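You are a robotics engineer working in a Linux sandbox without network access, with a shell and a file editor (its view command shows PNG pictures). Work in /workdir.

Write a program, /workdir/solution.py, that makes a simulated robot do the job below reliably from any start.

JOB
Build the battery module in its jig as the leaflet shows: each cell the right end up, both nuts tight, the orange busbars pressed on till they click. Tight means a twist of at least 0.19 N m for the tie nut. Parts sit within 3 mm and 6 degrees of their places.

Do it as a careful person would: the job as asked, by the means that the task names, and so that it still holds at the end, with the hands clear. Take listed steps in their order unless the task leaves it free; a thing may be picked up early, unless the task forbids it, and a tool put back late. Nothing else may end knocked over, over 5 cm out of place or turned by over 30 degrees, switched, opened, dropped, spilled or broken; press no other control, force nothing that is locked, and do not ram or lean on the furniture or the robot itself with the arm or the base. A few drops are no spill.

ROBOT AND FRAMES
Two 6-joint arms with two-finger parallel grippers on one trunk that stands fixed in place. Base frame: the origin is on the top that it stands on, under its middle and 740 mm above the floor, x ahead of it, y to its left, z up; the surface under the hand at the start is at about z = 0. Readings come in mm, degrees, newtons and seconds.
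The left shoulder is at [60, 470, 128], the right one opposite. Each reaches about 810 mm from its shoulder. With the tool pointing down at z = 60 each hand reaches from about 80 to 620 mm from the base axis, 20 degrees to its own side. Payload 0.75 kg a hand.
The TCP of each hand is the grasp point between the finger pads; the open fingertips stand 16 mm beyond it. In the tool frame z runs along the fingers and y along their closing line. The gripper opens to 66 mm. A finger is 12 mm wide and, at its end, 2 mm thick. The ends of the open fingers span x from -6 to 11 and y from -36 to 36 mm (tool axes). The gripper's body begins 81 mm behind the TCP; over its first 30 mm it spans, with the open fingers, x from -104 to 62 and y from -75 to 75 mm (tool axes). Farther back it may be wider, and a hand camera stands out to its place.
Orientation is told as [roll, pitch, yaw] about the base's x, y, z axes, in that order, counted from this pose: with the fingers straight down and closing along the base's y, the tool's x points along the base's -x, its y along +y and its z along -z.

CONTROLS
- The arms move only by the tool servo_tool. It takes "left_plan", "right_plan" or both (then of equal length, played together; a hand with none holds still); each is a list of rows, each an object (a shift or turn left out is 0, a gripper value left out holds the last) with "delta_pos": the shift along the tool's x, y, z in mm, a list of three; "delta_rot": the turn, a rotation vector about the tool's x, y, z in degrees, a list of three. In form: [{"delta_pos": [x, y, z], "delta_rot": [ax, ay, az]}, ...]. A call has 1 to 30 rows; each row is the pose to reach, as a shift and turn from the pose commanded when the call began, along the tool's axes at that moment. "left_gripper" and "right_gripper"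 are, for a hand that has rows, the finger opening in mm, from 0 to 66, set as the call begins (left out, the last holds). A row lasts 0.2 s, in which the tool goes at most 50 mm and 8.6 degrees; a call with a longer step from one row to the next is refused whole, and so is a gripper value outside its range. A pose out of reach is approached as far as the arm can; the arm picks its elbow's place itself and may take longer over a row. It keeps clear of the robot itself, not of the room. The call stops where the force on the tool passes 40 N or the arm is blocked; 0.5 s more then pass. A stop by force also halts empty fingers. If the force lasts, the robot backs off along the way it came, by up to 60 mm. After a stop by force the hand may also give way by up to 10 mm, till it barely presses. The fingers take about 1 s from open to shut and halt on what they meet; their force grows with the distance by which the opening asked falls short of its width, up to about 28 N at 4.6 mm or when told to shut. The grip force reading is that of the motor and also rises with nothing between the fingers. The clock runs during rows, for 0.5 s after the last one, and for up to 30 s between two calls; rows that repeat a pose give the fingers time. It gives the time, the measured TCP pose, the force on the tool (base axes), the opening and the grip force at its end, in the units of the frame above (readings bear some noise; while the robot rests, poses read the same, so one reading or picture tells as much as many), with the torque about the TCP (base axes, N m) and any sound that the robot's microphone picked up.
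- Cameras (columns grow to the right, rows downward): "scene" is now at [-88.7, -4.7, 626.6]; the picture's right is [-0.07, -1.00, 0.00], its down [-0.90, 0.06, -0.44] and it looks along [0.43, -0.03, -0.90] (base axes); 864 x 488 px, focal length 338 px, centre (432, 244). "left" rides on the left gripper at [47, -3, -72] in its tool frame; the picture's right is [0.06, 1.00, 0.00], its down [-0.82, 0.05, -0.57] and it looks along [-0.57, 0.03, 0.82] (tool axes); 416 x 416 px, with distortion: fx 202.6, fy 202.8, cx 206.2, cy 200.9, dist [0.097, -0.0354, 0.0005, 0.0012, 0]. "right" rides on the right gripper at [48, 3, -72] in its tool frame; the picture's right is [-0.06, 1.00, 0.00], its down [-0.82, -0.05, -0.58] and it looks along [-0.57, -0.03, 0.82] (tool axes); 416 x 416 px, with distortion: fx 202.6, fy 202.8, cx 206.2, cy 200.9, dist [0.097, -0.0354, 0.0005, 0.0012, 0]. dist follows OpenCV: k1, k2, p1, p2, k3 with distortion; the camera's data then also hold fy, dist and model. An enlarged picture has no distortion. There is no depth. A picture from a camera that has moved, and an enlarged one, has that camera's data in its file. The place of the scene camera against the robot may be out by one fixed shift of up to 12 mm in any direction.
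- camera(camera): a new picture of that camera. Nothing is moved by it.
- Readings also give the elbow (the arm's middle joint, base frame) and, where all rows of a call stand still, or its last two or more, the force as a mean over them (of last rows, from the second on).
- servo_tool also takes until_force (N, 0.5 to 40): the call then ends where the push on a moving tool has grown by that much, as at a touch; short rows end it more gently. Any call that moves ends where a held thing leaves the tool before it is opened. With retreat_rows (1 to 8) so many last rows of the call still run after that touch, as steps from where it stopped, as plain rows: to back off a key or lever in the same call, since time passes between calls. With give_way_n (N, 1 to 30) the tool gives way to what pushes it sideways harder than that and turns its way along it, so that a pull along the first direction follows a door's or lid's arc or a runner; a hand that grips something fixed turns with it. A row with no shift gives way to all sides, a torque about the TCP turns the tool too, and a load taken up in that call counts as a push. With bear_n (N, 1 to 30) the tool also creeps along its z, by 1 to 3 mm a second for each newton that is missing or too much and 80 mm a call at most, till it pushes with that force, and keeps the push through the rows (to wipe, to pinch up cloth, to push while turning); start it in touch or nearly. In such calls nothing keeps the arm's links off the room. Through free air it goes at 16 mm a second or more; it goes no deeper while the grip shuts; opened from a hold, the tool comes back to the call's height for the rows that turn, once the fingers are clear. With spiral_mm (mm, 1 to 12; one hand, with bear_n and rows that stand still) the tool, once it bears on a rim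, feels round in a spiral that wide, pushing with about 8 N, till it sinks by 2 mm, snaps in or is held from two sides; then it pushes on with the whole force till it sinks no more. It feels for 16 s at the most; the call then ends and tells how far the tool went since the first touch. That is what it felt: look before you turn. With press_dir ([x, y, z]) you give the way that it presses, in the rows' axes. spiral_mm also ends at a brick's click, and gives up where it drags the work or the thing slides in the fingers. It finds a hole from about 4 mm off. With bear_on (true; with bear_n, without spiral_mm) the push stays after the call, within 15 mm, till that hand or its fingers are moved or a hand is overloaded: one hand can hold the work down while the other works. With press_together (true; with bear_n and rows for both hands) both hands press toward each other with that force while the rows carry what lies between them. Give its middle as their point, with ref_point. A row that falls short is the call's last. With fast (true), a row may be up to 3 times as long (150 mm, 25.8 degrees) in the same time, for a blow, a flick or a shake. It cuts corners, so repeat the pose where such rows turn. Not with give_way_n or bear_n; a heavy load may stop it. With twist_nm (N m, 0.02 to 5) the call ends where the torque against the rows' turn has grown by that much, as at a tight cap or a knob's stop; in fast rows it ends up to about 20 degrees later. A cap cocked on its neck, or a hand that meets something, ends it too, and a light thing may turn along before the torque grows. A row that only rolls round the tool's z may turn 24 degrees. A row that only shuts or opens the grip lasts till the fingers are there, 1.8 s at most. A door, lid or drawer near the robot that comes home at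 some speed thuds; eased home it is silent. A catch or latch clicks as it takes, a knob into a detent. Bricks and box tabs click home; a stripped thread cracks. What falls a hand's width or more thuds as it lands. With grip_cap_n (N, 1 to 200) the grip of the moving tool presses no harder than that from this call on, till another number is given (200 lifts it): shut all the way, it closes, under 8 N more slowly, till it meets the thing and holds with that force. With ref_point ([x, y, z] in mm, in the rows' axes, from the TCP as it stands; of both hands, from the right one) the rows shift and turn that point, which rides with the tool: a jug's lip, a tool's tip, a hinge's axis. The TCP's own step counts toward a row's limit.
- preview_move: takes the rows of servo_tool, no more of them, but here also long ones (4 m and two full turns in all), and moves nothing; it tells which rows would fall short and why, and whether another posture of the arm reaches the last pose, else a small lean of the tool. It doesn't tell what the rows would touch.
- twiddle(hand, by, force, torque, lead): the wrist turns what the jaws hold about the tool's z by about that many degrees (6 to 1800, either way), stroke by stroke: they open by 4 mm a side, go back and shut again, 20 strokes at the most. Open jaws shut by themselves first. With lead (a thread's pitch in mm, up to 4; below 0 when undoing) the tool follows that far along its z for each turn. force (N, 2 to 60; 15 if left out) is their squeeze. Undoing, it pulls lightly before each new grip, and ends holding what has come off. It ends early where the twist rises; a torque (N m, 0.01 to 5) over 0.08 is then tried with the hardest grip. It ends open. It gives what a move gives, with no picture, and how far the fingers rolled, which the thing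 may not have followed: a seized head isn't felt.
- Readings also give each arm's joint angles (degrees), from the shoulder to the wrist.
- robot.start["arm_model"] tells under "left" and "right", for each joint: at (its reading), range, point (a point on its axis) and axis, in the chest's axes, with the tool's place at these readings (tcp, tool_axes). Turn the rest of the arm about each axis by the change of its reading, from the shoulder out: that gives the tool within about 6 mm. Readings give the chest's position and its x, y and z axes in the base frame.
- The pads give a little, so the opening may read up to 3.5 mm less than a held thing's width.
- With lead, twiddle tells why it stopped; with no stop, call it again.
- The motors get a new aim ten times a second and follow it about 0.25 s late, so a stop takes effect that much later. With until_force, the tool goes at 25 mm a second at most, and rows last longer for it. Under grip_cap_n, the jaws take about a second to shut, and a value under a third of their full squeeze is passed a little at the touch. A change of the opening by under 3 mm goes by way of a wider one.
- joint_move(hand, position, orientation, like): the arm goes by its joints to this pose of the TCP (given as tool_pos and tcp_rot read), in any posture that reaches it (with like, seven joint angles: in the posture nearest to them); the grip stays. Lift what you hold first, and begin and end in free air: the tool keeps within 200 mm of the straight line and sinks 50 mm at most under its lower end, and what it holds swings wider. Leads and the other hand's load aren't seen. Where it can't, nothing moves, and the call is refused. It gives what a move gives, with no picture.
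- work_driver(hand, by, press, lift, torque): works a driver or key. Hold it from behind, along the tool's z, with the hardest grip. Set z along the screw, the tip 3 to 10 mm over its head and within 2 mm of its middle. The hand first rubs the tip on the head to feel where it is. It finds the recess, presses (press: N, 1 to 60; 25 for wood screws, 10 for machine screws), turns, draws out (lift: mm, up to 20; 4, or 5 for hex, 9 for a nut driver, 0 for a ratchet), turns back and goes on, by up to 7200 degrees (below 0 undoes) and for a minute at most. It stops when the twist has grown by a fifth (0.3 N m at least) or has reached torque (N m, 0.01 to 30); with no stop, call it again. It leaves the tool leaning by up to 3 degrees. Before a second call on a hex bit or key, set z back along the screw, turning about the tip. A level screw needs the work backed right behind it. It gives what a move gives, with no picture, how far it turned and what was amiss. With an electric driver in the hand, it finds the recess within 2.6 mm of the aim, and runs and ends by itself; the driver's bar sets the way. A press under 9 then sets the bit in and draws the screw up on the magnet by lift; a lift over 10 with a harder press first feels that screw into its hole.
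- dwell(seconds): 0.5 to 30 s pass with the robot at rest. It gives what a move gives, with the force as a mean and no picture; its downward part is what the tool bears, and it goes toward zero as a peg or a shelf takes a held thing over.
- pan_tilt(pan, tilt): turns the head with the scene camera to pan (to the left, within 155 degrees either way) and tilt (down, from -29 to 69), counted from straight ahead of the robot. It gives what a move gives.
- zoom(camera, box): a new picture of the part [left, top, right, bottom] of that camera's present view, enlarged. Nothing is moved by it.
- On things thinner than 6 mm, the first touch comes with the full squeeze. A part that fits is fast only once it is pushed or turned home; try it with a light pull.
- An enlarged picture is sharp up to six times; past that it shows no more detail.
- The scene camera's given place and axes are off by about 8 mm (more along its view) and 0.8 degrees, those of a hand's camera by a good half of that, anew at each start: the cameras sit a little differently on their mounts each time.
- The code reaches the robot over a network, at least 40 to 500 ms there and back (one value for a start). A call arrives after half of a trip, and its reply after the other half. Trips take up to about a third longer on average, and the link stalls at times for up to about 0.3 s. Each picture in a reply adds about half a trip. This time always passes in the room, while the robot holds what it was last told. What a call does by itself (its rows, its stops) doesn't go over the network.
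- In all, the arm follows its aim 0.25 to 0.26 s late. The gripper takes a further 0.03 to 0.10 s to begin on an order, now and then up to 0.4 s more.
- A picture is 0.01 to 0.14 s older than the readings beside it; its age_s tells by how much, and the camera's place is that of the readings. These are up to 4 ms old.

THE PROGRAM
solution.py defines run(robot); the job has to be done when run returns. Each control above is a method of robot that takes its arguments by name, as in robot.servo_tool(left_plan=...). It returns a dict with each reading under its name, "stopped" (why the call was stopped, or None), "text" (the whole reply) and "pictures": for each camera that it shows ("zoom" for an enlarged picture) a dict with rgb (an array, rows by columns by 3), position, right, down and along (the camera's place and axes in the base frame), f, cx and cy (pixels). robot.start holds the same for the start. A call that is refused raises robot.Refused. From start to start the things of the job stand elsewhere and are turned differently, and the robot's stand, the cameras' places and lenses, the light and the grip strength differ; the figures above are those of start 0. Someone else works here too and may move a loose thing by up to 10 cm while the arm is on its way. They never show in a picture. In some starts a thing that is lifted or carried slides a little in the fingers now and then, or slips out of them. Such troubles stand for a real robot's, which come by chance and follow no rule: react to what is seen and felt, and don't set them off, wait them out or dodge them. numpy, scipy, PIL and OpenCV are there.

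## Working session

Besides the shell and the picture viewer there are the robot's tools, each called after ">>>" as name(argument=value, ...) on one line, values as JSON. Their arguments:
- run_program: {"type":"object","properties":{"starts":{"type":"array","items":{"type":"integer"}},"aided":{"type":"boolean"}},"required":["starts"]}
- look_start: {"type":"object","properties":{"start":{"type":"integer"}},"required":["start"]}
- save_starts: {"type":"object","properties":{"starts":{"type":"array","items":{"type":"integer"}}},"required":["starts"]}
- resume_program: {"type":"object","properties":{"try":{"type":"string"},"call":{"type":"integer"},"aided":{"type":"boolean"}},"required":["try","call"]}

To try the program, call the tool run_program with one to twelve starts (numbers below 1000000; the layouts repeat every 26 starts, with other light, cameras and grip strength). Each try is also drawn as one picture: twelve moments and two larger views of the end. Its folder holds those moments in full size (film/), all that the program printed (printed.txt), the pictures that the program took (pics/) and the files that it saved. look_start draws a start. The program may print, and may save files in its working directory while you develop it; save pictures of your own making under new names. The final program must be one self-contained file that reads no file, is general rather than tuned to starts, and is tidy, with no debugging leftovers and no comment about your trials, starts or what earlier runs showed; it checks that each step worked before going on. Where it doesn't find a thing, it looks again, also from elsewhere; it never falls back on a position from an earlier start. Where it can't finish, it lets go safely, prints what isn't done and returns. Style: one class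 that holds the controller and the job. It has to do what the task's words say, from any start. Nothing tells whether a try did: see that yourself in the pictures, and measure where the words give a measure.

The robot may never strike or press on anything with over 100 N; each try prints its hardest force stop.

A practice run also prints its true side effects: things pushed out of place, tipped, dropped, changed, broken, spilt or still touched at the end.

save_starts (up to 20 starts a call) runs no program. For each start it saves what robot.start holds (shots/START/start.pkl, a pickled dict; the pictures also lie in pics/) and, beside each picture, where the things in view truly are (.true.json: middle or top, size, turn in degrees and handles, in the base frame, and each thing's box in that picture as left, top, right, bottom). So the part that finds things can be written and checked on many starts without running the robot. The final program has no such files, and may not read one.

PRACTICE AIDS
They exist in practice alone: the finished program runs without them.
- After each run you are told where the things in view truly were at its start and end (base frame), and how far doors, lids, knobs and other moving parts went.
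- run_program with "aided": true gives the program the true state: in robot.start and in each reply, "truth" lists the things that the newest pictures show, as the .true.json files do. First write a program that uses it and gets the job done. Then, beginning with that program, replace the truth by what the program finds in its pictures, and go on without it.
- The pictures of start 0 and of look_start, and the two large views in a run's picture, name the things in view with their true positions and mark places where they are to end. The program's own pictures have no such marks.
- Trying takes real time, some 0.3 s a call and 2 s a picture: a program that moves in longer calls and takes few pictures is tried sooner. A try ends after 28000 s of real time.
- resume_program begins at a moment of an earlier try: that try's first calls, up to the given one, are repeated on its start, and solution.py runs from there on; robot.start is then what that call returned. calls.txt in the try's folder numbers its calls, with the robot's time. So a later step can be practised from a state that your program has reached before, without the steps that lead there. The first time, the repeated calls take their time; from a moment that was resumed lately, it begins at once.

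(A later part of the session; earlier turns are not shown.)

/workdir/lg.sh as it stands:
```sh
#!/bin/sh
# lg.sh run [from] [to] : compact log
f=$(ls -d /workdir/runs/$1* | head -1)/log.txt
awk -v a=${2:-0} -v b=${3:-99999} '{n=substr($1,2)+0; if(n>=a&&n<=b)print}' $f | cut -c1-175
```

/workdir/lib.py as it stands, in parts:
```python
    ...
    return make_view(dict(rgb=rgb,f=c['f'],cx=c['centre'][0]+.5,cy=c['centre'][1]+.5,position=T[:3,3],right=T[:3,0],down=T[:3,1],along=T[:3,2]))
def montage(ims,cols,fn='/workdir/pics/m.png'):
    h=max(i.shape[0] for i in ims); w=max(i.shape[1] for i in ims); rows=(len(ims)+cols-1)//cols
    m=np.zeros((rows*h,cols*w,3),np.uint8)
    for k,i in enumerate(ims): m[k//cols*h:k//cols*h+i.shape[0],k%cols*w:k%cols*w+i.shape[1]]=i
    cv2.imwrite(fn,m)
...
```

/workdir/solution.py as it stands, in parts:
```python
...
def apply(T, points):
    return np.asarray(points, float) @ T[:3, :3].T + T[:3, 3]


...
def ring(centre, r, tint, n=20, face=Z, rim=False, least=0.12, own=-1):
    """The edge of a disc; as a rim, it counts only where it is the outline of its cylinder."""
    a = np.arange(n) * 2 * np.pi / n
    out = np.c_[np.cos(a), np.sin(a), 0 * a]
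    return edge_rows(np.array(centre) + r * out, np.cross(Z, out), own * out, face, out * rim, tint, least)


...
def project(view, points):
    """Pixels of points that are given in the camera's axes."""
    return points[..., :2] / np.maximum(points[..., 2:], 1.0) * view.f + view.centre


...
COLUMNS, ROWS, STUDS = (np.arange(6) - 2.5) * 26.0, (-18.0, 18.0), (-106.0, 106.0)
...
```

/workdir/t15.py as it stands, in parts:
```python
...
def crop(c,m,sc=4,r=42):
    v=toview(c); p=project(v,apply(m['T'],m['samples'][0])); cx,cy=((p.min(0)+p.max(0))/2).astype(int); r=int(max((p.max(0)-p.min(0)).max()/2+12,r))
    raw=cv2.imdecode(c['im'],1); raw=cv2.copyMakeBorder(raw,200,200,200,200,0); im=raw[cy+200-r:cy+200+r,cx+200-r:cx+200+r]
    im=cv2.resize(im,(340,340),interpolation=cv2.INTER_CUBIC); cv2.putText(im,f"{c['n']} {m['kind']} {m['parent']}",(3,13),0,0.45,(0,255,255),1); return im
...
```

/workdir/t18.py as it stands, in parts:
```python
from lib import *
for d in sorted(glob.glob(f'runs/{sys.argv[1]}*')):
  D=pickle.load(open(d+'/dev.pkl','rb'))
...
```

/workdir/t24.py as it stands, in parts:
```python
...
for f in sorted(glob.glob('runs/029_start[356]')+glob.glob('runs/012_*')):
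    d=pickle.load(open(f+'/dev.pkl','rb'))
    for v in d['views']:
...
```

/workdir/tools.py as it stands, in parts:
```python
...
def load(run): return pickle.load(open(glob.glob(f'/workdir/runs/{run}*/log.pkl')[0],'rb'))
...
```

>>> run_program(starts=[6,7,8,9])

```text
start 6: the program ran to its end; ended at 1251 s after 794 calls; force stops 0; side effects: none; picture: runs/033_start6/film.png
truly, at the start (base frame, mm): lower cell holder middle [89.0, -309.0, 47.0], turned 150.0 degrees; cooling plate middle [146.0, 197.0, 21.0], turned 67.0 degrees; upper cell holder middle [352.0, -341.0, 7.0], turned -97.0 degrees; module cell middle [331.0, 261.0, 39.0], turned -75.0 degrees; module cell middle [275.0, 292.0, 39.0], turned -28.0 degrees; module cell middle [297.0, 207.0, 39.0], turned 19.0 degrees; module cell middle [364.0, 315.0, 39.0], turned 66.0 degrees; module cell middle [397.0, 188.0, 39.0], turned 113.0 degrees; module cell middle [308.0, 164.0, 39.0], turned 160.0 degrees; module cell middle [353.0, 176.0, 39.0], turned -153.0 degrees; module cell middle [286.0, 250.0, 39.0], turned -106.0 degrees; module cell middle [342.0, 219.0, 39.0], turned -59.0 degrees; module cell middle [375.0, 273.0, 39.0], turned -12.0 degrees; module cell middle [319.0, 304.0, 39.0], turned 35.0 degrees; module cell middle [386.0, 230.0, 39.0], turned 82.0 degrees; insulated busbar middle [410.0, 40.0, 17.0], turned -96.0 degrees
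truly, at the end (base frame, mm): lower cell holder middle [272.0, -41.0, 57.0], turned -90.0 degrees; cooling plate middle [271.0, -40.0, 53.0], turned -90.0 degrees; upper cell holder middle [272.0, -40.0, 82.0], turned -90.0 degrees; module cell middle [290.0, -28.0, 49.0], turned -123.0 degrees; module cell middle [253.0, 24.0, 49.0], turned 123.0 degrees; module cell middle [290.0, -106.0, 49.0], turned 30.0 degrees; module cell middle [290.0, -2.0, 49.0], turned -5.0 degrees; module cell middle [290.0, -80.0, 49.0], turned 59.0 degrees; module cell middle [254.0, -79.0, 49.0], turned 125.0 degrees; module cell middle [254.0, -105.0, 49.0], turned 175.0 degrees; module cell middle [254.0, -53.0, 49.0], turned -76.0 degrees; module cell middle [254.0, -28.0, 49.0], turned -109.0 degrees; module cell middle [290.0, 24.0, 49.0], turned -62.0 degrees; module cell middle [254.0, -2.0, 49.0], turned -115.0 degrees; module cell middle [290.0, -53.0, 49.0], turned 32.0 degrees; insulated busbar middle [410.0, 40.0, 17.0], turned -96.0 degrees
Trouble with a plus-up cell: it catches on its way in.
Trouble with a tie nut: it has turned too far in the hand.
Trouble with a tie nut: the right arm did not get where it was sent.
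Trouble with a tie nut: it is not seen in its place.
Trouble with a tie nut: it is not where it was seen.
Trouble with a tie nut: it has turned too far in the hand.
Trouble with a tie nut: it has turned too far in the hand.
Not done: a tie nut, a tie nut, a busbar, a busbar, a busbar
calls 794 t=1250.7 real=1257 cpu=83

start 7: the program ran to its end; ended at 1886 s after 1204 calls; force stops 0; side effects: none; picture: runs/033_start7/film.png
truly, at the start (base frame, mm): lower cell holder middle [225.0, -368.0, 47.0], turned 114.0 degrees; cooling plate middle [50.0, 236.0, 21.0], turned 92.0 degrees; upper cell holder middle [358.0, -311.0, 7.0], turned -94.0 degrees; module cell middle [331.0, 318.0, 39.0], turned -119.0 degrees; module cell middle [312.0, 379.0, 39.0], turned -72.0 degrees; module cell middle [270.0, 302.0, 39.0], turned -25.0 degrees; module cell middle [393.0, 334.0, 39.0], turned 22.0 degrees; module cell middle [329.0, 219.0, 39.0], turned 69.0 degrees; module cell middle [248.0, 263.0, 39.0], turned 116.0 degrees; module cell middle [288.0, 241.0, 39.0], turned 163.0 degrees; module cell middle [291.0, 340.0, 39.0], turned -150.0 degrees; module cell middle [310.0, 280.0, 39.0], turned -103.0 degrees; module cell middle [371.0, 296.0, 39.0], turned -56.0 degrees; module cell middle [353.0, 356.0, 39.0], turned -9.0 degrees; module cell middle [350.0, 257.0, 39.0], turned 38.0 degrees; insulated busbar middle [435.0, 111.0, 17.0], turned -87.0 degrees
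truly, at the end (base frame, mm): lower cell holder middle [272.0, 10.0, 57.0], turned -90.0 degrees; cooling plate middle [272.0, 9.0, 53.0], turned 89.0 degrees; upper cell holder middle [272.0, 10.0, 82.0], turned -91.0 degrees; module cell middle [254.0, 76.0, 49.0], turned -70.0 degrees; module cell middle [291.0, 75.0, 49.0], turned -9.0 degrees; module cell middle [254.0, -3.0, 49.0], turned 81.0 degrees; module cell middle [254.0, 49.0, 49.0], turned -50.0 degrees; module cell middle [253.0, -29.0, 49.0], turned 18.0 degrees; module cell middle [290.0, -29.0, 49.0], turned -134.0 degrees; module cell middle [253.0, -55.0, 49.0], turned 55.0 degrees; module cell middle [290.0, -3.0, 49.0], turned -8.0 degrees; module cell middle [254.0, 23.0, 49.0], turned 105.0 degrees; module cell middle [290.0, 23.0, 49.0], turned -105.0 degrees; module cell middle [290.0, 49.0, 49.0], turned -46.0 degrees; module cell middle [290.0, -55.0, 49.0], turned -12.0 degrees; insulated busbar middle [271.0, -42.0, 97.0], turned -90.0 degrees
Trouble with a minus-up cell: it does not sit in its place.
Trouble with a minus-up cell: it does not sit in its place.
Trouble with a plus-up cell: it does not sit in its place.
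Trouble with a plus-up cell: it does not sit in its place.
Trouble with a plus-up cell: it does not sit in its place.
Trouble with a tie nut: it has turned too far in the hand.
Trouble with a tie nut: it has turned too far in the hand.
Trouble with a tie nut: it has turned too far in the hand.
The module is built.
calls 1204 t=1885.9 real=1836 cpu=105

start 8: the program ran to its end; ended at 443 s after 223 calls; force stops 0; side effects: none; picture: runs/033_start8/film.png
truly, at the start (base frame, mm): lower cell holder middle [138.0, -308.0, 47.0], turned -155.0 degrees; cooling plate middle [392.0, 297.0, 21.0], turned -114.0 degrees; upper cell holder middle [315.0, -328.0, 7.0], turned -90.0 degrees; module cell middle [243.0, 319.0, 39.0], turned -93.0 degrees; module cell middle [199.0, 366.0, 39.0], turned -46.0 degrees; module cell middle [194.0, 278.0, 39.0], turned 1.0 degrees; module cell middle [291.0, 361.0, 39.0], turned 48.0 degrees; module cell middle [284.0, 229.0, 39.0], turned 95.0 degrees; module cell middle [192.0, 234.0, 39.0], turned 142.0 degrees; module cell middle [238.0, 231.0, 39.0], turned -171.0 degrees; module cell middle [197.0, 322.0, 39.0], turned -124.0 degrees; module cell middle [240.0, 275.0, 39.0], turned -77.0 degrees; module cell middle [289.0, 317.0, 39.0], turned -30.0 degrees; module cell middle [245.0, 363.0, 39.0], turned 17.0 degrees; module cell middle [286.0, 273.0, 39.0], turned 64.0 degrees; insulated busbar middle [409.0, 129.0, 17.0], turned -90.0 degrees
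truly, at the end (base frame, mm): lower cell holder middle [363.0, -183.0, 31.0], turned 40.0 degrees; cooling plate middle [392.0, 297.0, 21.0], turned -114.0 degrees; upper cell holder middle [315.0, -328.0, 7.0], turned -90.0 degrees; module cell middle [243.0, 319.0, 39.0], turned -93.0 degrees; module cell middle [199.0, 366.0, 39.0], turned -46.0 degrees; module cell middle [194.0, 278.0, 39.0], turned 1.0 degrees; module cell middle [291.0, 361.0, 39.0], turned 48.0 degrees; module cell middle [284.0, 229.0, 39.0], turned 95.0 degrees; module cell middle [192.0, 234.0, 39.0], turned 142.0 degrees; module cell middle [238.0, 231.0, 39.0], turned -171.0 degrees; module cell middle [197.0, 322.0, 39.0], turned -124.0 degrees; module cell middle [240.0, 275.0, 39.0], turned -77.0 degrees; module cell middle [289.0, 317.0, 39.0], turned -30.0 degrees; module cell middle [245.0, 363.0, 39.0], turned 17.0 degrees; module cell middle [286.0, 273.0, 39.0], turned 64.0 degrees; insulated busbar middle [409.0, 129.0, 17.0], turned -90.0 degrees
Trouble with the lower holder: it has turned too far in the hand.
Trouble with the lower holder: it has turned too far in the hand.
Trouble with the lower holder: none was found.
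Trouble with the lower holder: none was found.
Trouble with the lower holder: none was found.
Trouble with the lower holder: none was found.
Not done: the lower holder, a minus-up cell, a minus-up cell, a minus-up cell, a minus-up cell, a minus-up cell, a minus-up cell, a plus-up cell, a plus-up cell, a plus-up cell, a plus-up cell, a plus-up cell, a plus-up cell, the cooling plate, the upper holder, a tie nut, a tie nut, a busbar, a busbar, a busbar
calls 223 t=442.7 real=489 cpu=55

start 9: the program ran to its end; ended at 1229 s after 788 calls; force stops 0; side effects: none; picture: runs/033_start9/film.png
truly, at the start (base frame, mm): lower cell holder middle [36.0, -247.0, 47.0], turned -124.0 degrees; cooling plate middle [278.0, 429.0, 21.0], turned -133.0 degrees; upper cell holder middle [231.0, -347.0, 7.0], turned -75.0 degrees; module cell middle [126.0, 212.0, 39.0], turned -64.0 degrees; module cell middle [65.0, 231.0, 39.0], turned -17.0 degrees; module cell middle [104.0, 152.0, 39.0], turned 30.0 degrees; module cell middle [148.0, 272.0, 39.0], turned 77.0 degrees; module cell middle [206.0, 153.0, 39.0], turned 124.0 degrees; module cell middle [124.0, 112.0, 39.0], turned 171.0 degrees; module cell middle [165.0, 133.0, 39.0], turned -142.0 degrees; module cell middle [85.0, 191.0, 39.0], turned -95.0 degrees; module cell middle [146.0, 172.0, 39.0], turned -48.0 degrees; module cell middle [167.0, 232.0, 39.0], turned -1.0 degrees; module cell middle [106.0, 251.0, 39.0], turned 46.0 degrees; module cell middle [187.0, 193.0, 39.0], turned 93.0 degrees; insulated busbar middle [336.0, 70.0, 17.0], turned -78.0 degrees
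truly, at the end (base frame, mm): lower cell holder middle [222.0, -40.0, 57.0], turned -90.0 degrees; cooling plate middle [224.0, -40.0, 53.0], turned -90.0 degrees; upper cell holder middle [223.0, -40.0, 82.0], turned -90.0 degrees; module cell middle [204.0, -80.0, 49.0], turned 162.0 degrees; module cell middle [204.0, -106.0, 49.0], turned -150.0 degrees; module cell middle [205.0, -28.0, 49.0], turned 23.0 degrees; module cell middle [205.0, 25.0, 49.0], turned 131.0 degrees; module cell middle [205.0, -2.0, 49.0], turned -163.0 degrees; module cell middle [204.0, -54.0, 49.0], turned -36.0 degrees; insulated busbar middle [336.0, 70.0, 17.0], turned -78.0 degrees; insulated busbar middle [354.0, -8.0, 17.0], turned -78.0 degrees; insulated busbar middle [371.0, -86.0, 17.0], turned -78.0 degrees; tie nut middle [222.0, -146.0, 97.0], turned 119.0 degrees; tie nut middle [356.0, 194.0, 11.0], turned -96.0 degrees; graded cell tray middle [136.0, 192.0, 12.0], turned -64.0 degrees
Trouble with a minus-up cell: it catches on its way in.
Trouble with a tie nut: it has turned too far in the hand.
Trouble with a tie nut: it sits badly in the hand.
Trouble with a tie nut: it is not where it was seen.
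Trouble with a tie nut: it is not where it was seen.
Trouble with a tie nut: it is not where it was seen.
Trouble with a tie nut: it is not where it was seen.
Not done: a tie nut, a busbar, a busbar, a busbar
calls 788 t=1229.0 real=1307 cpu=82
```

```bash
cd /workdir; for s in 6 7 9; do echo == $s; ./lg.sh 033_start$s | grep -E '\*\*|CHECK' | awk '/CHECKPOINT 15 /{p=1} /CHECKPOINT 17 /{p=0} p' | grep -vE '\*\* nut \[' | cut -c1-110 | head -48; done
```

```text
== 6
[532] CHECKPOINT 15 t=808.5 real=877
[532] ** choice nut right 0.9 0.7 220 [  0.   0.  21.   0.   0. 180.]
[541] ** gripped 24.9 33.3 [ 0.65 -0.43 -2.1  -0.06 -0.07  0.08]
[543] ** in hand [   1.36    0.16   17.96   -4.2    -0.2  -179.77] 24.9
[545] ** in hand [   1.52    0.18   17.79   -5.18   -0.5  -179.78] 24.9
[548] ** in hand [   1.57    0.2    17.79   -5.51   -0.72 -179.8 ] 24.9
[551] ** in hand [   5.7     0.2    14.84  -39.69   -1.12 -174.04] 24.2
[551] ** lowered 3 [  2.62  -0.05   9.73  -0.19 -21.79  -1.11]
[554] ** in hand [   6.18    0.18   15.4   -41.07   -0.93 -173.7 ] 24.2
[554] ** MISHAP a tie nut it has turned too far in the hand
[557] ** aside [160. 174.   0.] 0.0086643064800727 154
[574] ** choice nut right 0.7 0.7 200 [  0.   0.  21.   0.   0. 180.]
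[583] ** gripped 24.9 32.9 [ 0.18 -0.45  0.73 -0.09 -0.18 -0.06]
[585] ** in hand [  1.05   0.17  21.01   2.98   0.99 179.83] 24.9
[586] ** MISHAP a tie nut the right arm did not get where it was sent
[599] ** choice nut right 0.8 0.7 200 [  0.   0.  21.   0.   0. 180.]
[606] ** gripped 24.3 33.1 [ 0.4   0.17  0.87  0.03  0.02 -0.03]
[608] ** in hand [  0.45   0.24  23.     0.29   0.97 179.96] 24.3
[611] ** in hand [  0.48   0.26  23.09   1.49   1.15 179.97] 24.3
[614] ** in hand [  0.5    0.29  23.14   1.79   1.57 179.98] 24.3
[616] ** in hand [   0.33    0.21   24.07   -3.47   -1.95 -179.92] 24.3
[616] ** lowered 3 [-4.39  0.89  7.57 -0.03 -0.26 -0.06]
[623] ** MISHAP a tie nut it is not seen in its place
[632] ** choice nut right 17.4 0.7 340 [  0.   0.  21.   0.   0. 180.]
[632] ** choice nut right 1.9 0.0 300 [  3.42  -0.    20.4   31.26  -0.   177.27]
[636] ** MISHAP a tie nut it is not where it was seen
[669] ** choice nut right 4251.7 0.7 340 [  0.   0.  21.   0.   0. 180.]
[669] ** choice nut left 2.0 0.0 140 [  3.42  -0.    20.4   31.26  -0.   177.27]
[676] ** gripped 24.9 33.0 [-0.89  0.2  -0.15  0.05  0.    0.05]
[678] ** in hand [   3.04    0.28   19.05  -31.07   -1.12 -177.19] 24.9
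[681] ** aside [136. -18.   0.] 0.02290506751986162 153
[689] ** choice nut right 2.5 0.7 180 [  0.   0.  21.   0.   0. 180.]
[703] ** gripped 25.0 33.2 [-0.17 -0.04 -1.09 -0.27  0.04 -0.06]
[705] ** in hand [   1.62   -0.03   19.25   -4.69    1.46 -178.83] 25.0
[707] ** in hand [   1.35    0.07   19.44   -4.65    0.44 -179.04] 25.0
[709] ** in hand [   1.32   -0.16   18.92   -3.18    1.12 -179.18] 25.0
[720] ** in hand [ -1.18  -0.29   9.61 -37.12  -2.2  175.74] 24.2
[720] ** lowered 3 [-5.24 -0.54 16.68  0.67 26.71  0.59]
[723] ** in hand [ -1.53  -0.42   9.62 -37.59  -2.5  175.63] 24.2
[723] ** MISHAP a tie nut it has turned too far in the hand
[726] ** aside [ 424. -282.    0.] 0.035271296833017725 153
[762] ** choice nut right 0.7 0.7 0 [  0.   0.  21.   0.   0. 180.]
[770] ** gripped 24.2 33.2 [ 0.05  0.41 -0.89  0.08  0.14  0.23]
[772] ** in hand [   1.48   -0.04   19.56   -4.      0.42 -179.38] 24.2
[775] ** in hand [   2.06   -0.02   19.06   -6.25    0.27 -179.33] 24.2
[777] ** in hand [   2.23    0.06   18.75   -6.03   -0.09 -179.31] 24.2
[780] ** in hand [   5.06    0.23   14.94  -42.46    0.38 -170.04] 24.2
[780] ** lowered 3 [ -1.49  -0.24  14.73   0.71 -22.98  -4.27]
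== 7
[668] CHECKPOINT 15 t=988.7 real=1047
[668] ** choice nut right 1.0 0.6 200 [  0.   0.  21.   0.   0. 180.]
[675] ** gripped 24.7 33.0 [ 0.1  -0.37  0.51  0.02 -0.25 -0.21]
[677] ** in hand [  0.67  -0.05  21.34   3.76  -0.73 179.85] 24.7
[679] ** in hand [  0.81  -0.04  21.16   3.97  -0.57 179.87] 24.7
[682] ** in hand [  0.76  -0.01  21.22   3.76  -0.22 179.87] 24.7
[685] ** in hand [  1.13  -0.01  21.39   7.47  -0.21 179.75] 24.7
[685] ** lowered 3 [-0.08  0.23  6.95  0.07 -1.97 -0.02]
[688] ** verified nut [ 1.08  0.2   7.4  -0.37 -1.4  -0.01] 1.1 7.4
[775] ** twists [0.03 0.22 0.28 0.44]
[779] CHECKPOINT 16 t=1182.9 real=1250
[779] ** choice nut right 3006.2 0.6 180 [  0.   0.  21.   0.   0. 180.]
[779] ** choice nut right 0.2 0.0 200 [  3.42  -0.    20.4   31.26  -0.   177.27]
[790] ** gripped 24.6 33.1 [-0.67  0.38 -1.21 -0.19 -0.11  0.07]
[792] ** in hand [   3.46   -0.15   19.41  -31.33   -0.23 -177.19] 24.6
[794] ** aside [136. -66.   0.] 0.04236051630740088 165
[800] ** choice nut left 0.6 0.6 20 [ 0.  0. 21.  0.  0. -0.]
[815] ** gripped 24.6 33.0 [ 0.11  0.18  0.82 -0.16 -0.15 -0.05]
[817] ** in hand [ 1.16 -0.07 20.92  0.12  2.96 -0.4 ] 24.6
[819] ** in hand [ 1.23 -0.03 21.   -0.14  3.3  -0.25] 24.6
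[821] ** in hand [ 1.2   0.02 21.06 -0.4   3.26 -0.13] 24.6
[825] ** in hand [ 5.3   0.03 18.05 -0.34 23.15 -0.44] 24.3
[825] ** lowered 3 [-3.4  -0.24 10.19  0.69 19.48  0.2 ]
[828] ** in hand [ 5.3  -0.05 17.98 -0.15 23.08 -0.63] 24.3
[828] ** MISHAP a tie nut it has turned too far in the hand
[831] ** aside [136.  78.   0.] 0.0007756945222354542 165
[848] ** choice nut left 2.0 0.6 340 [ 0.  0. 21.  0.  0. -0.]
[857] ** gripped 24.7 33.4 [-0.53  0.02  0.84 -0.2   0.36 -0.25]
[859] ** in hand [ 0.93  0.25 21.91 -0.77  2.12 -0.19] 24.7
[861] ** in hand [ 1.37  0.17 21.36 -0.89  3.12 -0.17] 24.7
[864] ** in hand [ 1.52  0.2  21.14 -1.17  3.36 -0.06] 24.7
[868] ** in hand [ 5.35  0.14 16.5  -1.14 23.77  0.28] 24.4
[868] ** lowered 3 [ 0.71 -1.37 15.5   0.36 18.5  -0.53]
[871] ** in hand [ 5.34  0.13 16.41 -1.22 23.49  0.43] 24.4
[871] ** MISHAP a tie nut it has turned too far in the hand
[874] ** aside [ 136. -162.    0.] 0.0388266357758509 165
[893] ** choice nut right 3008.3 0.6 180 [ 0.  0. 21.  0.  0. -0.]
[893] ** choice nut right 0.0 0.0 340 [  3.42  -0.    20.4   31.26  -0.   177.27]
[906] ** gripped 24.8 33.5 [-0.19 -0.27  0.31 -0.02  0.05 -0.21]
[908] ** in hand [  4.45  -0.23  20.79  31.77  -0.16 176.95] 24.8
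[910] ** aside [112. 150.   0.] 0.054137706626469766 165
[916] ** choice nut left 0.7 0.6 20 [ 0.  0. 21.  0.  0. -0.]
[926] ** gripped 24.8 33.3 [ 0.19 -0.5  -0.38 -0.14  0.04  0.38]
[928] ** in hand [ 1.   -0.06 20.59  0.36  2.35  0.37] 24.8
[930] ** in hand [ 1.23  0.04 20.27 -0.23  2.85  0.53] 24.8
[933] ** in hand [ 1.36  0.04 20.17 -0.26  3.08  0.54] 24.8
[937] ** in hand [ 5.72  0.03 16.25 -0.19 25.66  0.77] 24.3
[937] ** lowered 3 [-3.56 -0.11 11.16  0.03 21.88 -0.12]
== 9
[513] CHECKPOINT 15 t=811.8 real=864
[513] ** choice nut right 0.6 0.5 220 [  0.   0.  21.   0.   0. 180.]
[519] ** gripped 24.6 32.7 [ 0.32  0.47  0.27  0.07 -0.14  0.05]
[521] ** in hand [   1.34    0.06   19.76   -4.02   -0.12 -179.66] 24.6
[523] ** in hand [   1.12    0.     19.86   -2.63   -0.16 -179.71] 24.6
[525] ** in hand [   1.09   -0.03   20.01   -2.64    0.16 -179.64] 24.6
[528] ** in hand [   1.37   -0.04   19.89   -4.28    0.35 -179.56] 24.6
[528] ** lowered 3 [ 0.74 -0.22  6.78  0.13 -1.19 -0.16]
[531] ** verified nut [ 0.95 -0.21  7.16  0.35 -0.93 -0.02] 1.0 7.2
[619] ** twists [0.07 0.25 0.29 0.36 0.36 0.37 0.36 0.39 0.34 0.35]
[623] CHECKPOINT 16 t=994.4 real=1118
[623] ** choice nut right 16.3 0.4 200 [  0.   0.  21.   0.   0. 180.]
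[623] ** choice nut right 0.0 0.0 200 [  3.42  -0.    20.4   31.26  -0.   177.27]
[634] ** gripped 24.5 33.2 [-0.36  0.09 -0.61 -0.16 -0.09  0.  ]
[636] ** in hand [   3.78    0.05   19.38  -31.26   -0.39 -177.22] 24.5
[638] ** aside [ 112. -114.    0.] 12.246919247403504 122
[644] ** choice nut left 18.5 0.4 0 [ 0.  0. 21.  0.  0. -0.]
[660] ** gripped 24.4 33.2 [-0.19  1.01 -3.87  0.41 -0.07 -0.11]
[662] ** in hand [ 0.41 -0.41 16.9   2.    1.31  0.14] 24.4
[664] ** in hand [ 0.85 -0.35 16.32  0.83  1.64 -0.7 ] 24.4
[666] ** in hand [ 1.06 -0.26 16.08  0.05  2.02 -0.65] 24.4
[673] ** in hand [ 4.22 -0.29 12.83  0.54 22.67 -1.91] 24.4
[673] ** lowered 3 [ 1.42  0.92 15.21 -0.24 19.3   1.37]
[676] ** in hand [ 4.12 -0.42 12.9   0.56 23.2  -1.92] 24.4
[676] ** MISHAP a tie nut it has turned too far in the hand
[678] ** aside [424. 198.   0.] 0.10162280095608797 123
[694] ** choice nut left 5.0 0.4 220 [ 0.  0. 21.  0.  0. -0.]
[703] ** gripped 24.9 33.2 [-0.5  -0.1  -1.5  -0.12  0.31 -0.11]
[705] ** in hand [ 0.75 -0.09 19.39 -0.93  2.01 -1.62] 24.9
[708] ** in hand [ 1.02 -0.03 18.93 -1.53  1.68 -2.51] 24.9
[710] ** in hand [ 1.06 -0.04 18.9  -1.64  1.71 -2.62] 24.9
[718] ** MISHAP a tie nut it sits badly in the hand
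[720] ** aside [352. 198.   0.] 0.0005788311415692264 123
[735] ** choice nut left 0.5 0.4 0 [ 0.  0. 21.  0.  0. -0.]
[738] ** MISHAP a tie nut it is not where it was seen
[750] ** choice nut left 0.7 0.4 300 [ 0.  0. 21.  0.  0. -0.]
[753] ** MISHAP a tie nut it is not where it was seen
[765] ** choice nut left 0.9 0.4 340 [ 0.  0. 21.  0.  0. -0.]
[768] ** MISHAP a tie nut it is not where it was seen
[780] ** choice nut left 1.1 0.4 280 [ 0.  0. 21.  0.  0. -0.]
[784] ** MISHAP a tie nut it is not where it was seen
```

```bash
cd /workdir; cat > crop.py <<'E'
# crop.py run cols size n:kind ... : enlarged raw crops around a matched part, with the fitted model
import pickle,sys,glob,cv2,numpy as np
from solution import *
run=glob.glob(f'runs/{sys.argv[1]}*')[0]; d=pickle.load(open(run+'/dev.pkl','rb')); V={v['n']:v for v in d['views']}
cols=int(sys.argv[2]); half=int(sys.argv[3]); ims=[]; S=480
for a in sys.argv[4:]:
    n,kind=a.split(':'); v=V[int(n)]; im=cv2.imdecode(v['im'],1); view=Record(f=v['f'],centre=v['centre'])
    ms=[m for m in v['matches'] if m['kind']==kind.rstrip('-')]; c=project(view,apply(ms[0]['T'],[0,0,8.]))
    k=S/(2*half); M=np.array([[k,0,S/2-k*c[0]],[0,k,S/2-k*c[1]]]); o=cv2.warpAffine(im,M,(S,S),flags=cv2.INTER_CUBIC)
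    o=np.clip(255*(o/255.)**0.75,0,255).astype(np.uint8)
    for m in v['matches'] if not kind.endswith('-') else []:
        P=m['samples'][0]
        if m['kind']=='lower': P=np.vstack([P]+[ring((x,0,z),3,0,12)[:,:3] for x in STUDS for z in (79,93)])
        for u in project(view,apply(m['T'],P))@M[:,:2].T+M[:,2]:
            if abs(u).max()<3000: cv2.circle(o,tuple(int(t) for t in u*16),16,(0,255,255) if m['found'] else (255,0,255),-1,cv2.LINE_AA,4)
    cv2.putText(o,a,(3,14),0,.5,(0,255,255),1); ims.append(o)
while len(ims)%cols: ims.append(ims[0]*0)
cv2.imwrite('pics/m.png',np.vstack([np.hstack(ims[i:i+cols]) for i in range(0,len(ims),cols)]))
E
./lg.sh 033_start7 800 825 | grep -E 'sees|move'; python crop.py 033_start7 3 100 817:nut 819:nut 821:nut 819:nut- 821:nut- 825:nut-
```

```text
[800] r move (contact) to [134.4 -70.   61.6] err=[-1.21 -1.43 -3.21 -0.65 -0.13 -0.32] F=[0.4, 0.9, -7.2] g=31.9 
[802] r move to [ 330.5 -438.9  227.3] err=[ 0.52  1.12 -2.69 -0.14  0.26 -0.46] F=[3.4, 0.7, 2.2] g=31.9 
[804] l move to [134.9 -63.3  80.7] err=[-0.87  1.54 -5.36  0.45  0.04  0.01] F=[1.3, -2.4, 3.6] g=38.2 
[805]    l sees nut33 ok n=54 share=0.76 surp=1.2 step=[-0.79  1.13  0.74  0.12  0.18 -0.35]
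[806] l move to [135.3 -62.6  37.6] err=[-0.03  1.3  -3.54  0.33 -0.14  0.03] F=[0.0, -1.4, 3.0] g=38.2 
[807]    l sees nut33 ok n=54 share=0.79 surp=0.9 step=[-0.13  0.52  0.4   0.01  0.05  0.06]
[808] l move to [134.3 -62.2  38.8] err=[-0.94  1.4  -2.33  0.2   0.11 -0.04] F=[-0.7, -0.1, -4.6] g=38.2 
[809] l move to [135.1 -62.6  38.9] err=[-0.14  0.9  -2.12  0.03 -0.11 -0.03] F=[-0.4, 5.1, -0.5] g=38.2 
[810] l move to [135.1 -62.7  38.9] err=[-0.14  0.8  -2.11  0.03 -0.11 -0.03] F=[-1.1, 7.0, -0.1] g=38.2 
[811] l move to [135.1 -61.9  38.9] err=[-0.14  1.6  -2.21  0.33 -0.08 -0.03] F=[-2.0, 10.7, -1.5] g=38.2 
[812] l move to [134.4 -61.8  39.4] err=[-0.84  1.8  -1.71  0.4   0.14 -0.04] F=[-0.1, 2.7, -2.0] g=38.2 
[813] l move to [135.2 -64.5  41.6] err=[-0.04 -0.9   0.49 -0.19  0.06 -0.04] F=[-1.1, 7.6, -2.0] g=38.2 
[814] l move (contact) to [135.5 -63.6  22.1] err=[ 0.2  -0.03  1.   -0.17 -0.16 -0.06] F=[0.3, -2.7, 3.9] g=38.2 
[816] l move (contact) to [134.9 -62.6  66.5] err=[-0.48  0.77 -0.49  0.31 -0.02 -0.07] F=[0.5, 0.6, -5.5] g=24.6 
[817]    l sees nut33 ok n=41 share=0.92 surp=2.3 step=[-0.08  1.27  0.93  2.77  0.42  0.35]
[818] l move to [267.3 113.4 147.1] err=[ 0.57 -1.25 -1.97  0.42  0.13 -0.18] F=[3.9, -7.7, 0.7] g=24.6 
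[819]    l sees nut33 ok n=39 share=0.89 surp=0.5 step=[ 0.04  0.07 -0.08  0.34 -0.27 -0.13]
[819]    l sees jig12 ok n=138 share=0.61 surp=1.5 step=[-0.03 -0.65  1.22 -0.29  0.1   0.01]
[819]    l sees lower14 ok n=45 share=0.84 surp=2.6 step=[ 0.75 -0.41  0.06  0.02  0.   -0.03]
[819]    l sees upper15 ok n=128 share=0.74 surp=2.8 step=[ 0.06 -0.24 -0.9   0.3  -0.14 -0.1 ]
[820] l move (contact) to [267.5 114.4 127.6] err=[ 0.69 -0.05  1.    0.16 -0.08 -0.28] F=[0.1, -1.3, 2.7] g=24.6 
[821]    l sees nut33 ok n=40 share=0.89 surp=0.5 step=[ 0.05 -0.04 -0.07 -0.04 -0.27 -0.11]
[821]    l sees jig12 ok n=112 share=0.72 surp=1.7 step=[-0.51  0.41  0.13 -0.07  0.13  0.03]
[821]    l sees lower14 ok n=40 share=0.95 surp=1.9 step=[ 0.48 -0.27  0.13  0.   -0.03 -0.04]
[821]    l sees upper15 ok n=99 share=0.84 surp=2.2 step=[ 0.15 -0.11 -0.43  0.25 -0.09 -0.09]
[822] l move to [267.5 114.7 127.3] err=[ 0.71  0.19  0.6  -0.09  0.03 -0.01] F=[-3.0, 4.3, -1.3] g=24.6 
[823] l move (contact) to [268.  113.8 115.7] err=[ 1.06 -0.76  4.1  -0.2  -0.78 -0.17] F=[1.7, -0.8, 9.5] g=24.3 
[824]    l sees nut33 NO n=37 share=0.42 surp=2.5 step=[ 0.06 -0.54 -0.7   1.59  0.1   0.06]
[824]    l sees jig12 ok n=110 share=0.59 surp=1.6 step=[-0.45  0.24  0.03 -0.11  0.09  0.06]
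[824]    l sees lower14 ok n=38 share=1.00 surp=1.6 step=[ 0.37 -0.25 -0.    0.   -0.02 -0.07]
[824]    l sees upper15 ok n=95 share=0.91 surp=1.8 step=[ 0.06 -0.11 -0.18  0.17 -0.1  -0.14]
[825]    l sees nut33 ok n=37 share=0.97 surp=2.6 step=[ 0.    4.3   2.72 19.89  0.14  0.44]
[825]    l sees jig12 ok n=110 share=0.61 surp=1.8 step=[-0.31  0.16  0.07 -0.08  0.04  0.1 ]
[825]    l sees lower14 ok n=38 share=1.00 surp=1.3 step=[ 0.22 -0.17 -0.01 -0.   -0.02 -0.06]
[825]    l sees upper15 ok n=95 share=0.89 surp=1.4 step=[ 0.09 -0.01 -0.01  0.1  -0.06 -0.09]
```

View /workdir/pics/m.png

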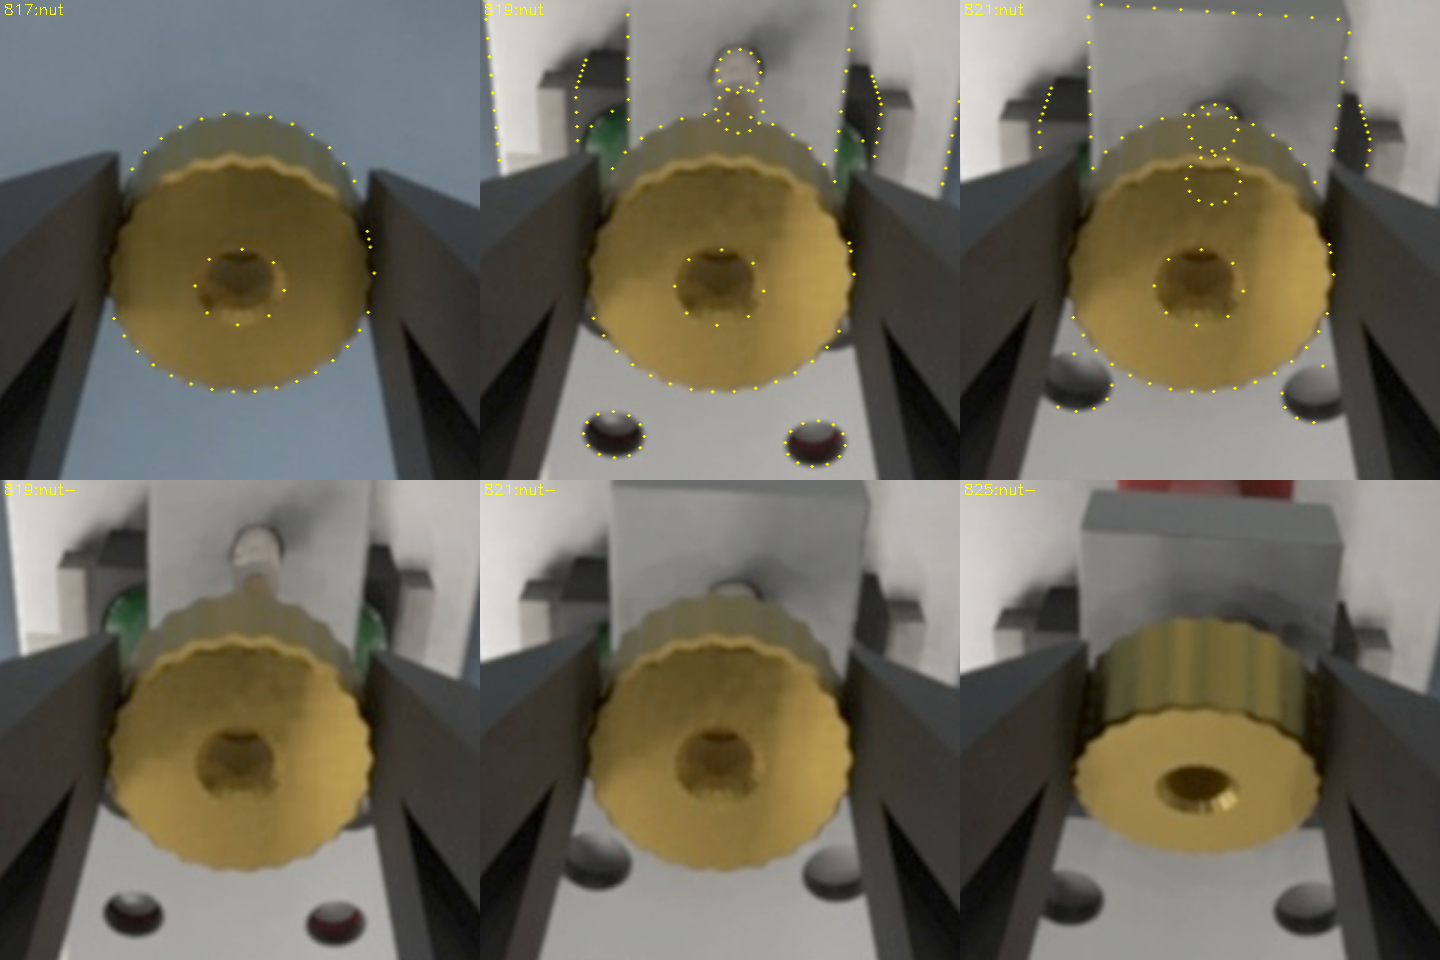

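```bash
cd /workdir; python crop.py 029_start3 3 75 592:nut- 586:nut- 557:nut- 551:nut- 545:nut- 564:nut-
```

```text
(no output)
```

View /workdir/pics/m.png

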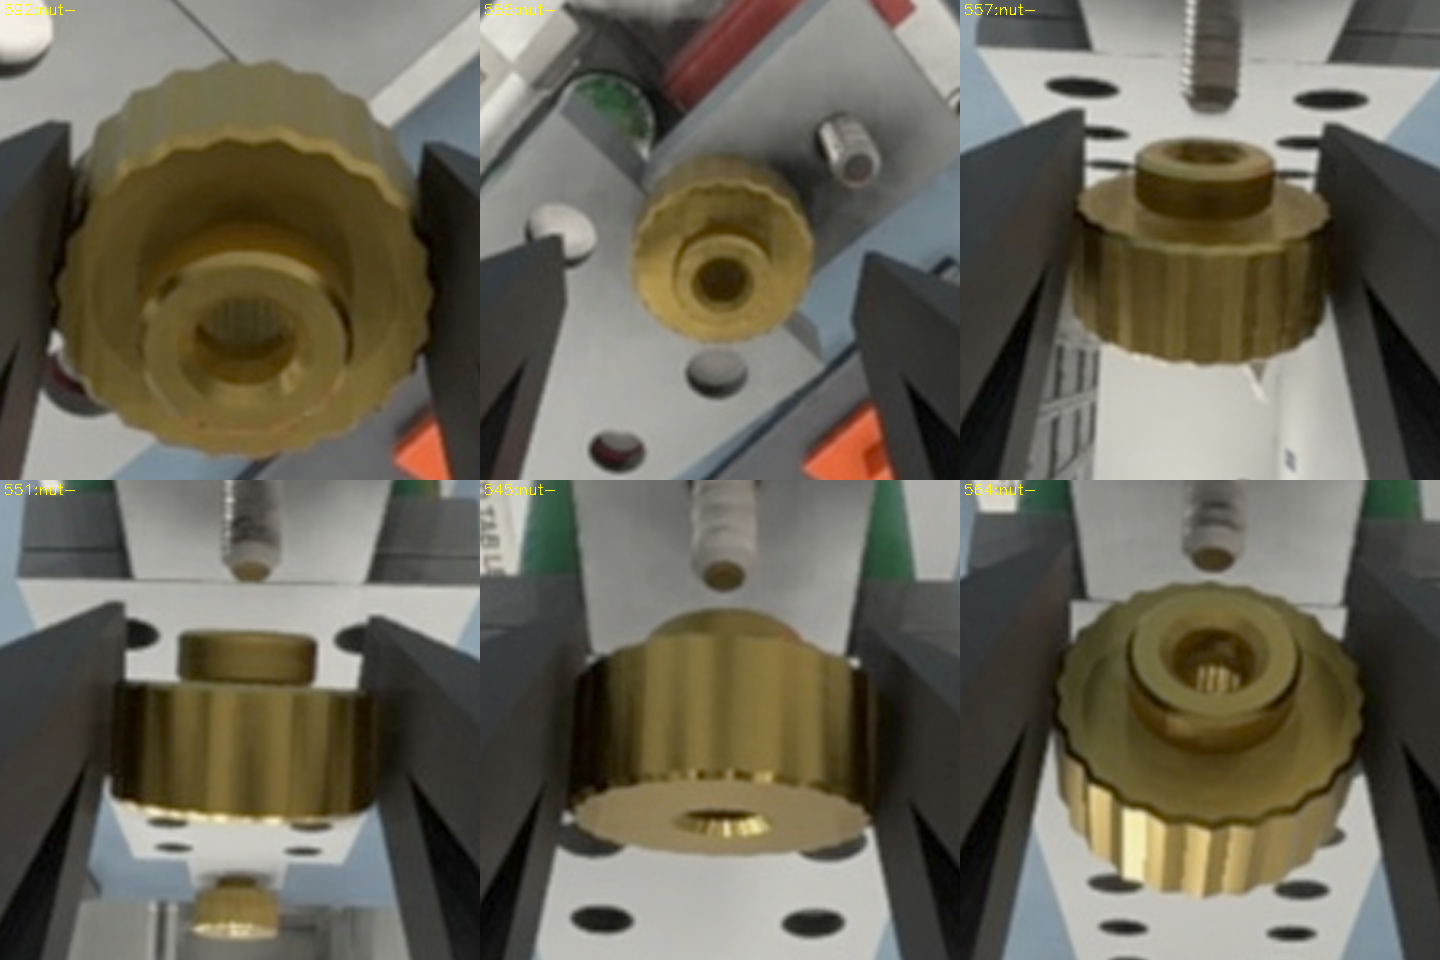

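```bash
cd /workdir; ./lg.sh 033_start8 36 110 | grep -E '\*\*|sees lower|move' | cut -c1-150 | head -42; echo; ./lg.sh 033_start6 36 80 | grep -E '\*\*' | head -14; cat runs/033_start6/replies.txt | cut -c1-250 | head; ./lg.sh 033_start6 584 587 | grep move
```

```text
[36] r move to [243.9 -41.  154.1] err=[ 0.19  0.77 -5.61 -0.71  0.41 -0.31] F=[2.8, 6.0, 0.5] g=65.7 
[38] r move to [ 333.2 -440.   227. ] err=[ 2.94  0.53 -2.85 -0.04  0.33  0.22] F=[7.2, 1.2, 1.8] g=65.7 
[38] ** choice lower right 8.1 0.5 0 [-20.37   0.    21.3   18.82  -0.   179.01]
[39] r move to [ 156.2 -304.3   92.6] err=[ 0.44 -0.16  1.16  0.39 -0.06 -0.26] F=[-0.4, -0.4, 4.6] g=65.7 
[40]    r sees lower14 ok n=280 share=0.93 surp=5.4 step=[ 0.14  6.99 -0.72 -0.01  0.36 -0.8 ]
[41] r move to [ 155.3 -299.    46.2] err=[-0.64 -0.28 -0.11 -0.32  0.1   0.11] F=[-1.3, -0.6, 4.6] g=65.7 
[42]    r sees lower14 ok n=274 share=0.86 surp=1.2 step=[ 0.32  0.77  0.11 -0.15 -0.04 -0.14]
[43] r move to [ 155.8 -299.2   46.2] err=[-0.08 -0.57 -0.21  0.06 -0.04 -0.16] F=[-2.5, -3.5, 0.9] g=65.7 
[44] r move (contact) to [ 155.9 -298.7   21.2] err=[-0.06 -0.27 -0.19  0.18 -0.04  0.18] F=[0.1, 0.0, 5.0] g=65.7 
[45] ** gripped 60.9 32.8 [ 0.   -0.23 -0.43  0.1  -0.09  0.15]
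[46] r move (contact) to [ 154.4 -297.4   63.9] err=[-1.64  1.2  -2.13  0.25  0.84 -1.64] F=[-0.2, 5.4, -10.8] g=60.9 
[47]    r sees lower14 NO n=269 share=0.27 surp=4.3 step=[ 1.46 -0.68 -2.08  0.37 -5.44 -1.61]
[48]    r sees lower14 ok n=269 share=0.83 surp=1.6 step=[  2.36   1.02  -4.15   5.32 -11.86  -0.47]
[48] ** in hand [  22.49    0.14   20.73    1.37    0.25 -179.54] 60.9
[50] r move to [267.   37.6  70.5] err=[-0.03 -1.04 -4.16 -0.22  0.18 -0.2 ] F=[1.1, 2.2, 1.7] g=60.9 
[51]    r sees lower14 ok n=277 share=0.78 surp=3.9 step=[-0.11  0.33 -1.01  2.71  0.15 -0.15]
[51] ** in hand [  22.11    0.22   21.73    5.54    0.08 -179.34] 60.9
[51] ** MISHAP the lower holder it has turned too far in the hand
[51] ** aside [ 137.65 -307.64    0.1 ] 0.5243951045707033 0
[53] r move to [ 157.7 -294.8   47. ] err=[-1.07  2.63  1.38  0.51  0.35 -3.06] F=[-0.5, 3.7, 4.9] g=60.9 
[54]    r sees lower14 NO n=276 share=0.12 surp=1.3 step=[ 0.05 -0.16  0.17 -0.02 -0.07  0.04]
[55] r move to [ 157.4 -295.1   45.8] err=[-1.26  2.16  0.34  0.21  0.29 -3.23] F=[-2.6, 4.3, 4.3] g=60.9 
[56] r move to [ 157.4 -295.2   45.6] err=[-1.26  2.06  0.14  0.21  0.29 -3.23] F=[-1.5, 9.7, -3.4] g=60.9 
[57] r move to [ 157.6 -295.6   45.6] err=[-1.06  1.66  0.14  0.12  0.24 -3.32] F=[-1.6, 9.7, -3.0] g=60.9 
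[58] r move to [ 157.7 -295.6   45.6] err=[-0.96  1.66  0.14  0.12  0.24 -3.32] F=[-2.6, 10.6, -3.2] g=60.9 
[59] r move to [ 157.8 -295.8   45.5] err=[-0.86  1.46  0.04  0.08  0.1  -3.22] F=[-0.6, 11.8, -1.2] g=60.9 
[60] r move to [ 158.5 -296.7   45.6] err=[-0.16  0.56  0.14  0.08  0.1  -3.42] F=[-2.3, 12.2, -3.6] g=61.2 
[61] r move to [ 158.2 -296.2   45.5] err=[-0.46  1.06  0.04  0.13  0.01 -3.22] F=[-2.0, 12.2, -1.7] g=60.9 
[62] r move to [ 158.1 -296.1   45.6] err=[-0.56  1.16  0.14  0.13  0.01 -3.12] F=[-1.9, 8.7, -3.4] g=60.9 
[63] r move (contact) to [ 161.7 -297.5   19.8] err=[ 3.2  -0.23  3.46 -0.03 -0.79  2.21] F=[-2.7, 0.3, 29.5] g=61.4 
[65] r move (contact) to [ 164.6 -303.3   59.5] err=[ 2.97 -4.36 -2.05 -1.25 -0.4   2.71] F=[0.4, 1.1, -5.8] g=65.9 
[66] r move to [ 328.  -444.6  230.1] err=[-1.99 -4.59  0.25 -1.19 -0.27  2.39] F=[-5.2, -0.9, -4.9] g=65.9 
[75]    s sees lower14 ok n=361 share=0.82 surp=3.7 step=[-2.07 -7.18  2.21  0.03 -0.05 -1.7 ]
[75]    s sees lower14 ok n=355 share=0.83 surp=3.9 step=[-2.14 -7.05  2.44 -0.01 -0.04 -1.7 ]
[75]    s sees lower14 ok n=367 share=0.83 surp=4.3 step=[-2.17 -6.81  2.67  0.14 -0.16 -1.64]
[75]    s sees lower14 ok n=163 share=0.83 surp=2.7 step=[-0.96 -7.41  0.66  0.07 -0.21 -1.84]
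[75] ** choice lower right 12.5 0.5 0 [-35.37   0.    21.3   18.82  -0.   179.01]
[76] r move to [ 176.  -295.5   91.6] err=[ 2.9  -2.53  0.37 -1.04 -1.14  2.29] F=[-1.5, -0.5, 5.1] g=65.9 
[77]    r sees lower14 ok n=246 share=0.95 surp=1.6 step=[-0.46 -4.15 -0.52 -0.05  0.05 -2.08]
[78] r move to [ 175.5 -298.6   46.1] err=[ 2.11 -1.46 -0.13 -0.8  -0.81  2.33] F=[-1.2, 1.1, 5.3] g=65.9 
[79]    r sees lower14 ok n=237 share=0.88 surp=0.4 step=[ 0.03 -0.24  0.06  0.   -0.03 -0.05]
[80] r move to [ 175.7 -298.6   46.4] err=[ 2.18 -1.33  0.16 -0.77 -0.64  1.2 ] F=[1.3, 0.4, -3.8] g=65.9 

[38] ** choice lower right 41.5 0.5 0 [ 27.5   0.   21.    0.    0.  180. ]
[48] ** gripped 60.7 32.9 [ 0.14  0.28  0.07 -0.03 -0.01 -0.07]
[50] ** in hand [ -27.74   -0.04   21.13    0.06    0.08 -180.  ] 60.7
[53] ** in hand [ -27.71   -0.05   21.17    0.17    0.13 -179.95] 60.7
[55] ** in hand [ -27.7    -0.05   21.24    0.22    0.27 -179.94] 60.7
[58] ** in hand [ -27.98   -0.05   20.36    2.81    0.26 -179.91] 60.7
[58] ** lowered 2 [ 0.85 -0.11  4.69  0.    1.5   0.13]
[61] ** in hand [ -27.99   -0.05   20.32    3.02    0.24 -179.91] 60.7
[65] ** in hand [ -28.33   -0.03   19.16    6.32    0.18 -179.84] 60.7
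[65] ** lowered 2 [-1.34  0.28  4.73 -0.3   1.82  0.14]
[68] ** in hand [ -28.31   -0.02   19.12    6.47    0.17 -179.84] 60.7
[70] ** in hand [ -28.31   -0.03   19.12    6.51    0.19 -179.83] 60.7
[70] ** lowered 2 [-0.68  0.17  2.66 -0.09 -0.09 -0.04]
[72] ** in hand [ -28.31   -0.02   19.07    6.59    0.19 -179.83] 60.7
586 servo_tool stopped in row 11 (right hand): the held thing left the tool; the commanded pose is now the measured one ['stopped in row 11 (right hand): the held thing left the tool; the commanded pose is now the measured one']
[584] r move (contact) to [ 452.3 -324.2   66.8] err=[-0.91 -0.26 -0.13 -0.07  0.19 -0.02] F=[-0.1, 0.3, -5.1] g=24.9 
[586] r move to [ 392.7 -242.3  148. ] err=[ 125.84 -101.38   -2.32    0.24    0.33  -43.48] F=[-6.6, -5.6, -1.7] g=0.0 stopped in row 11 (right hand): the held thing left the
```

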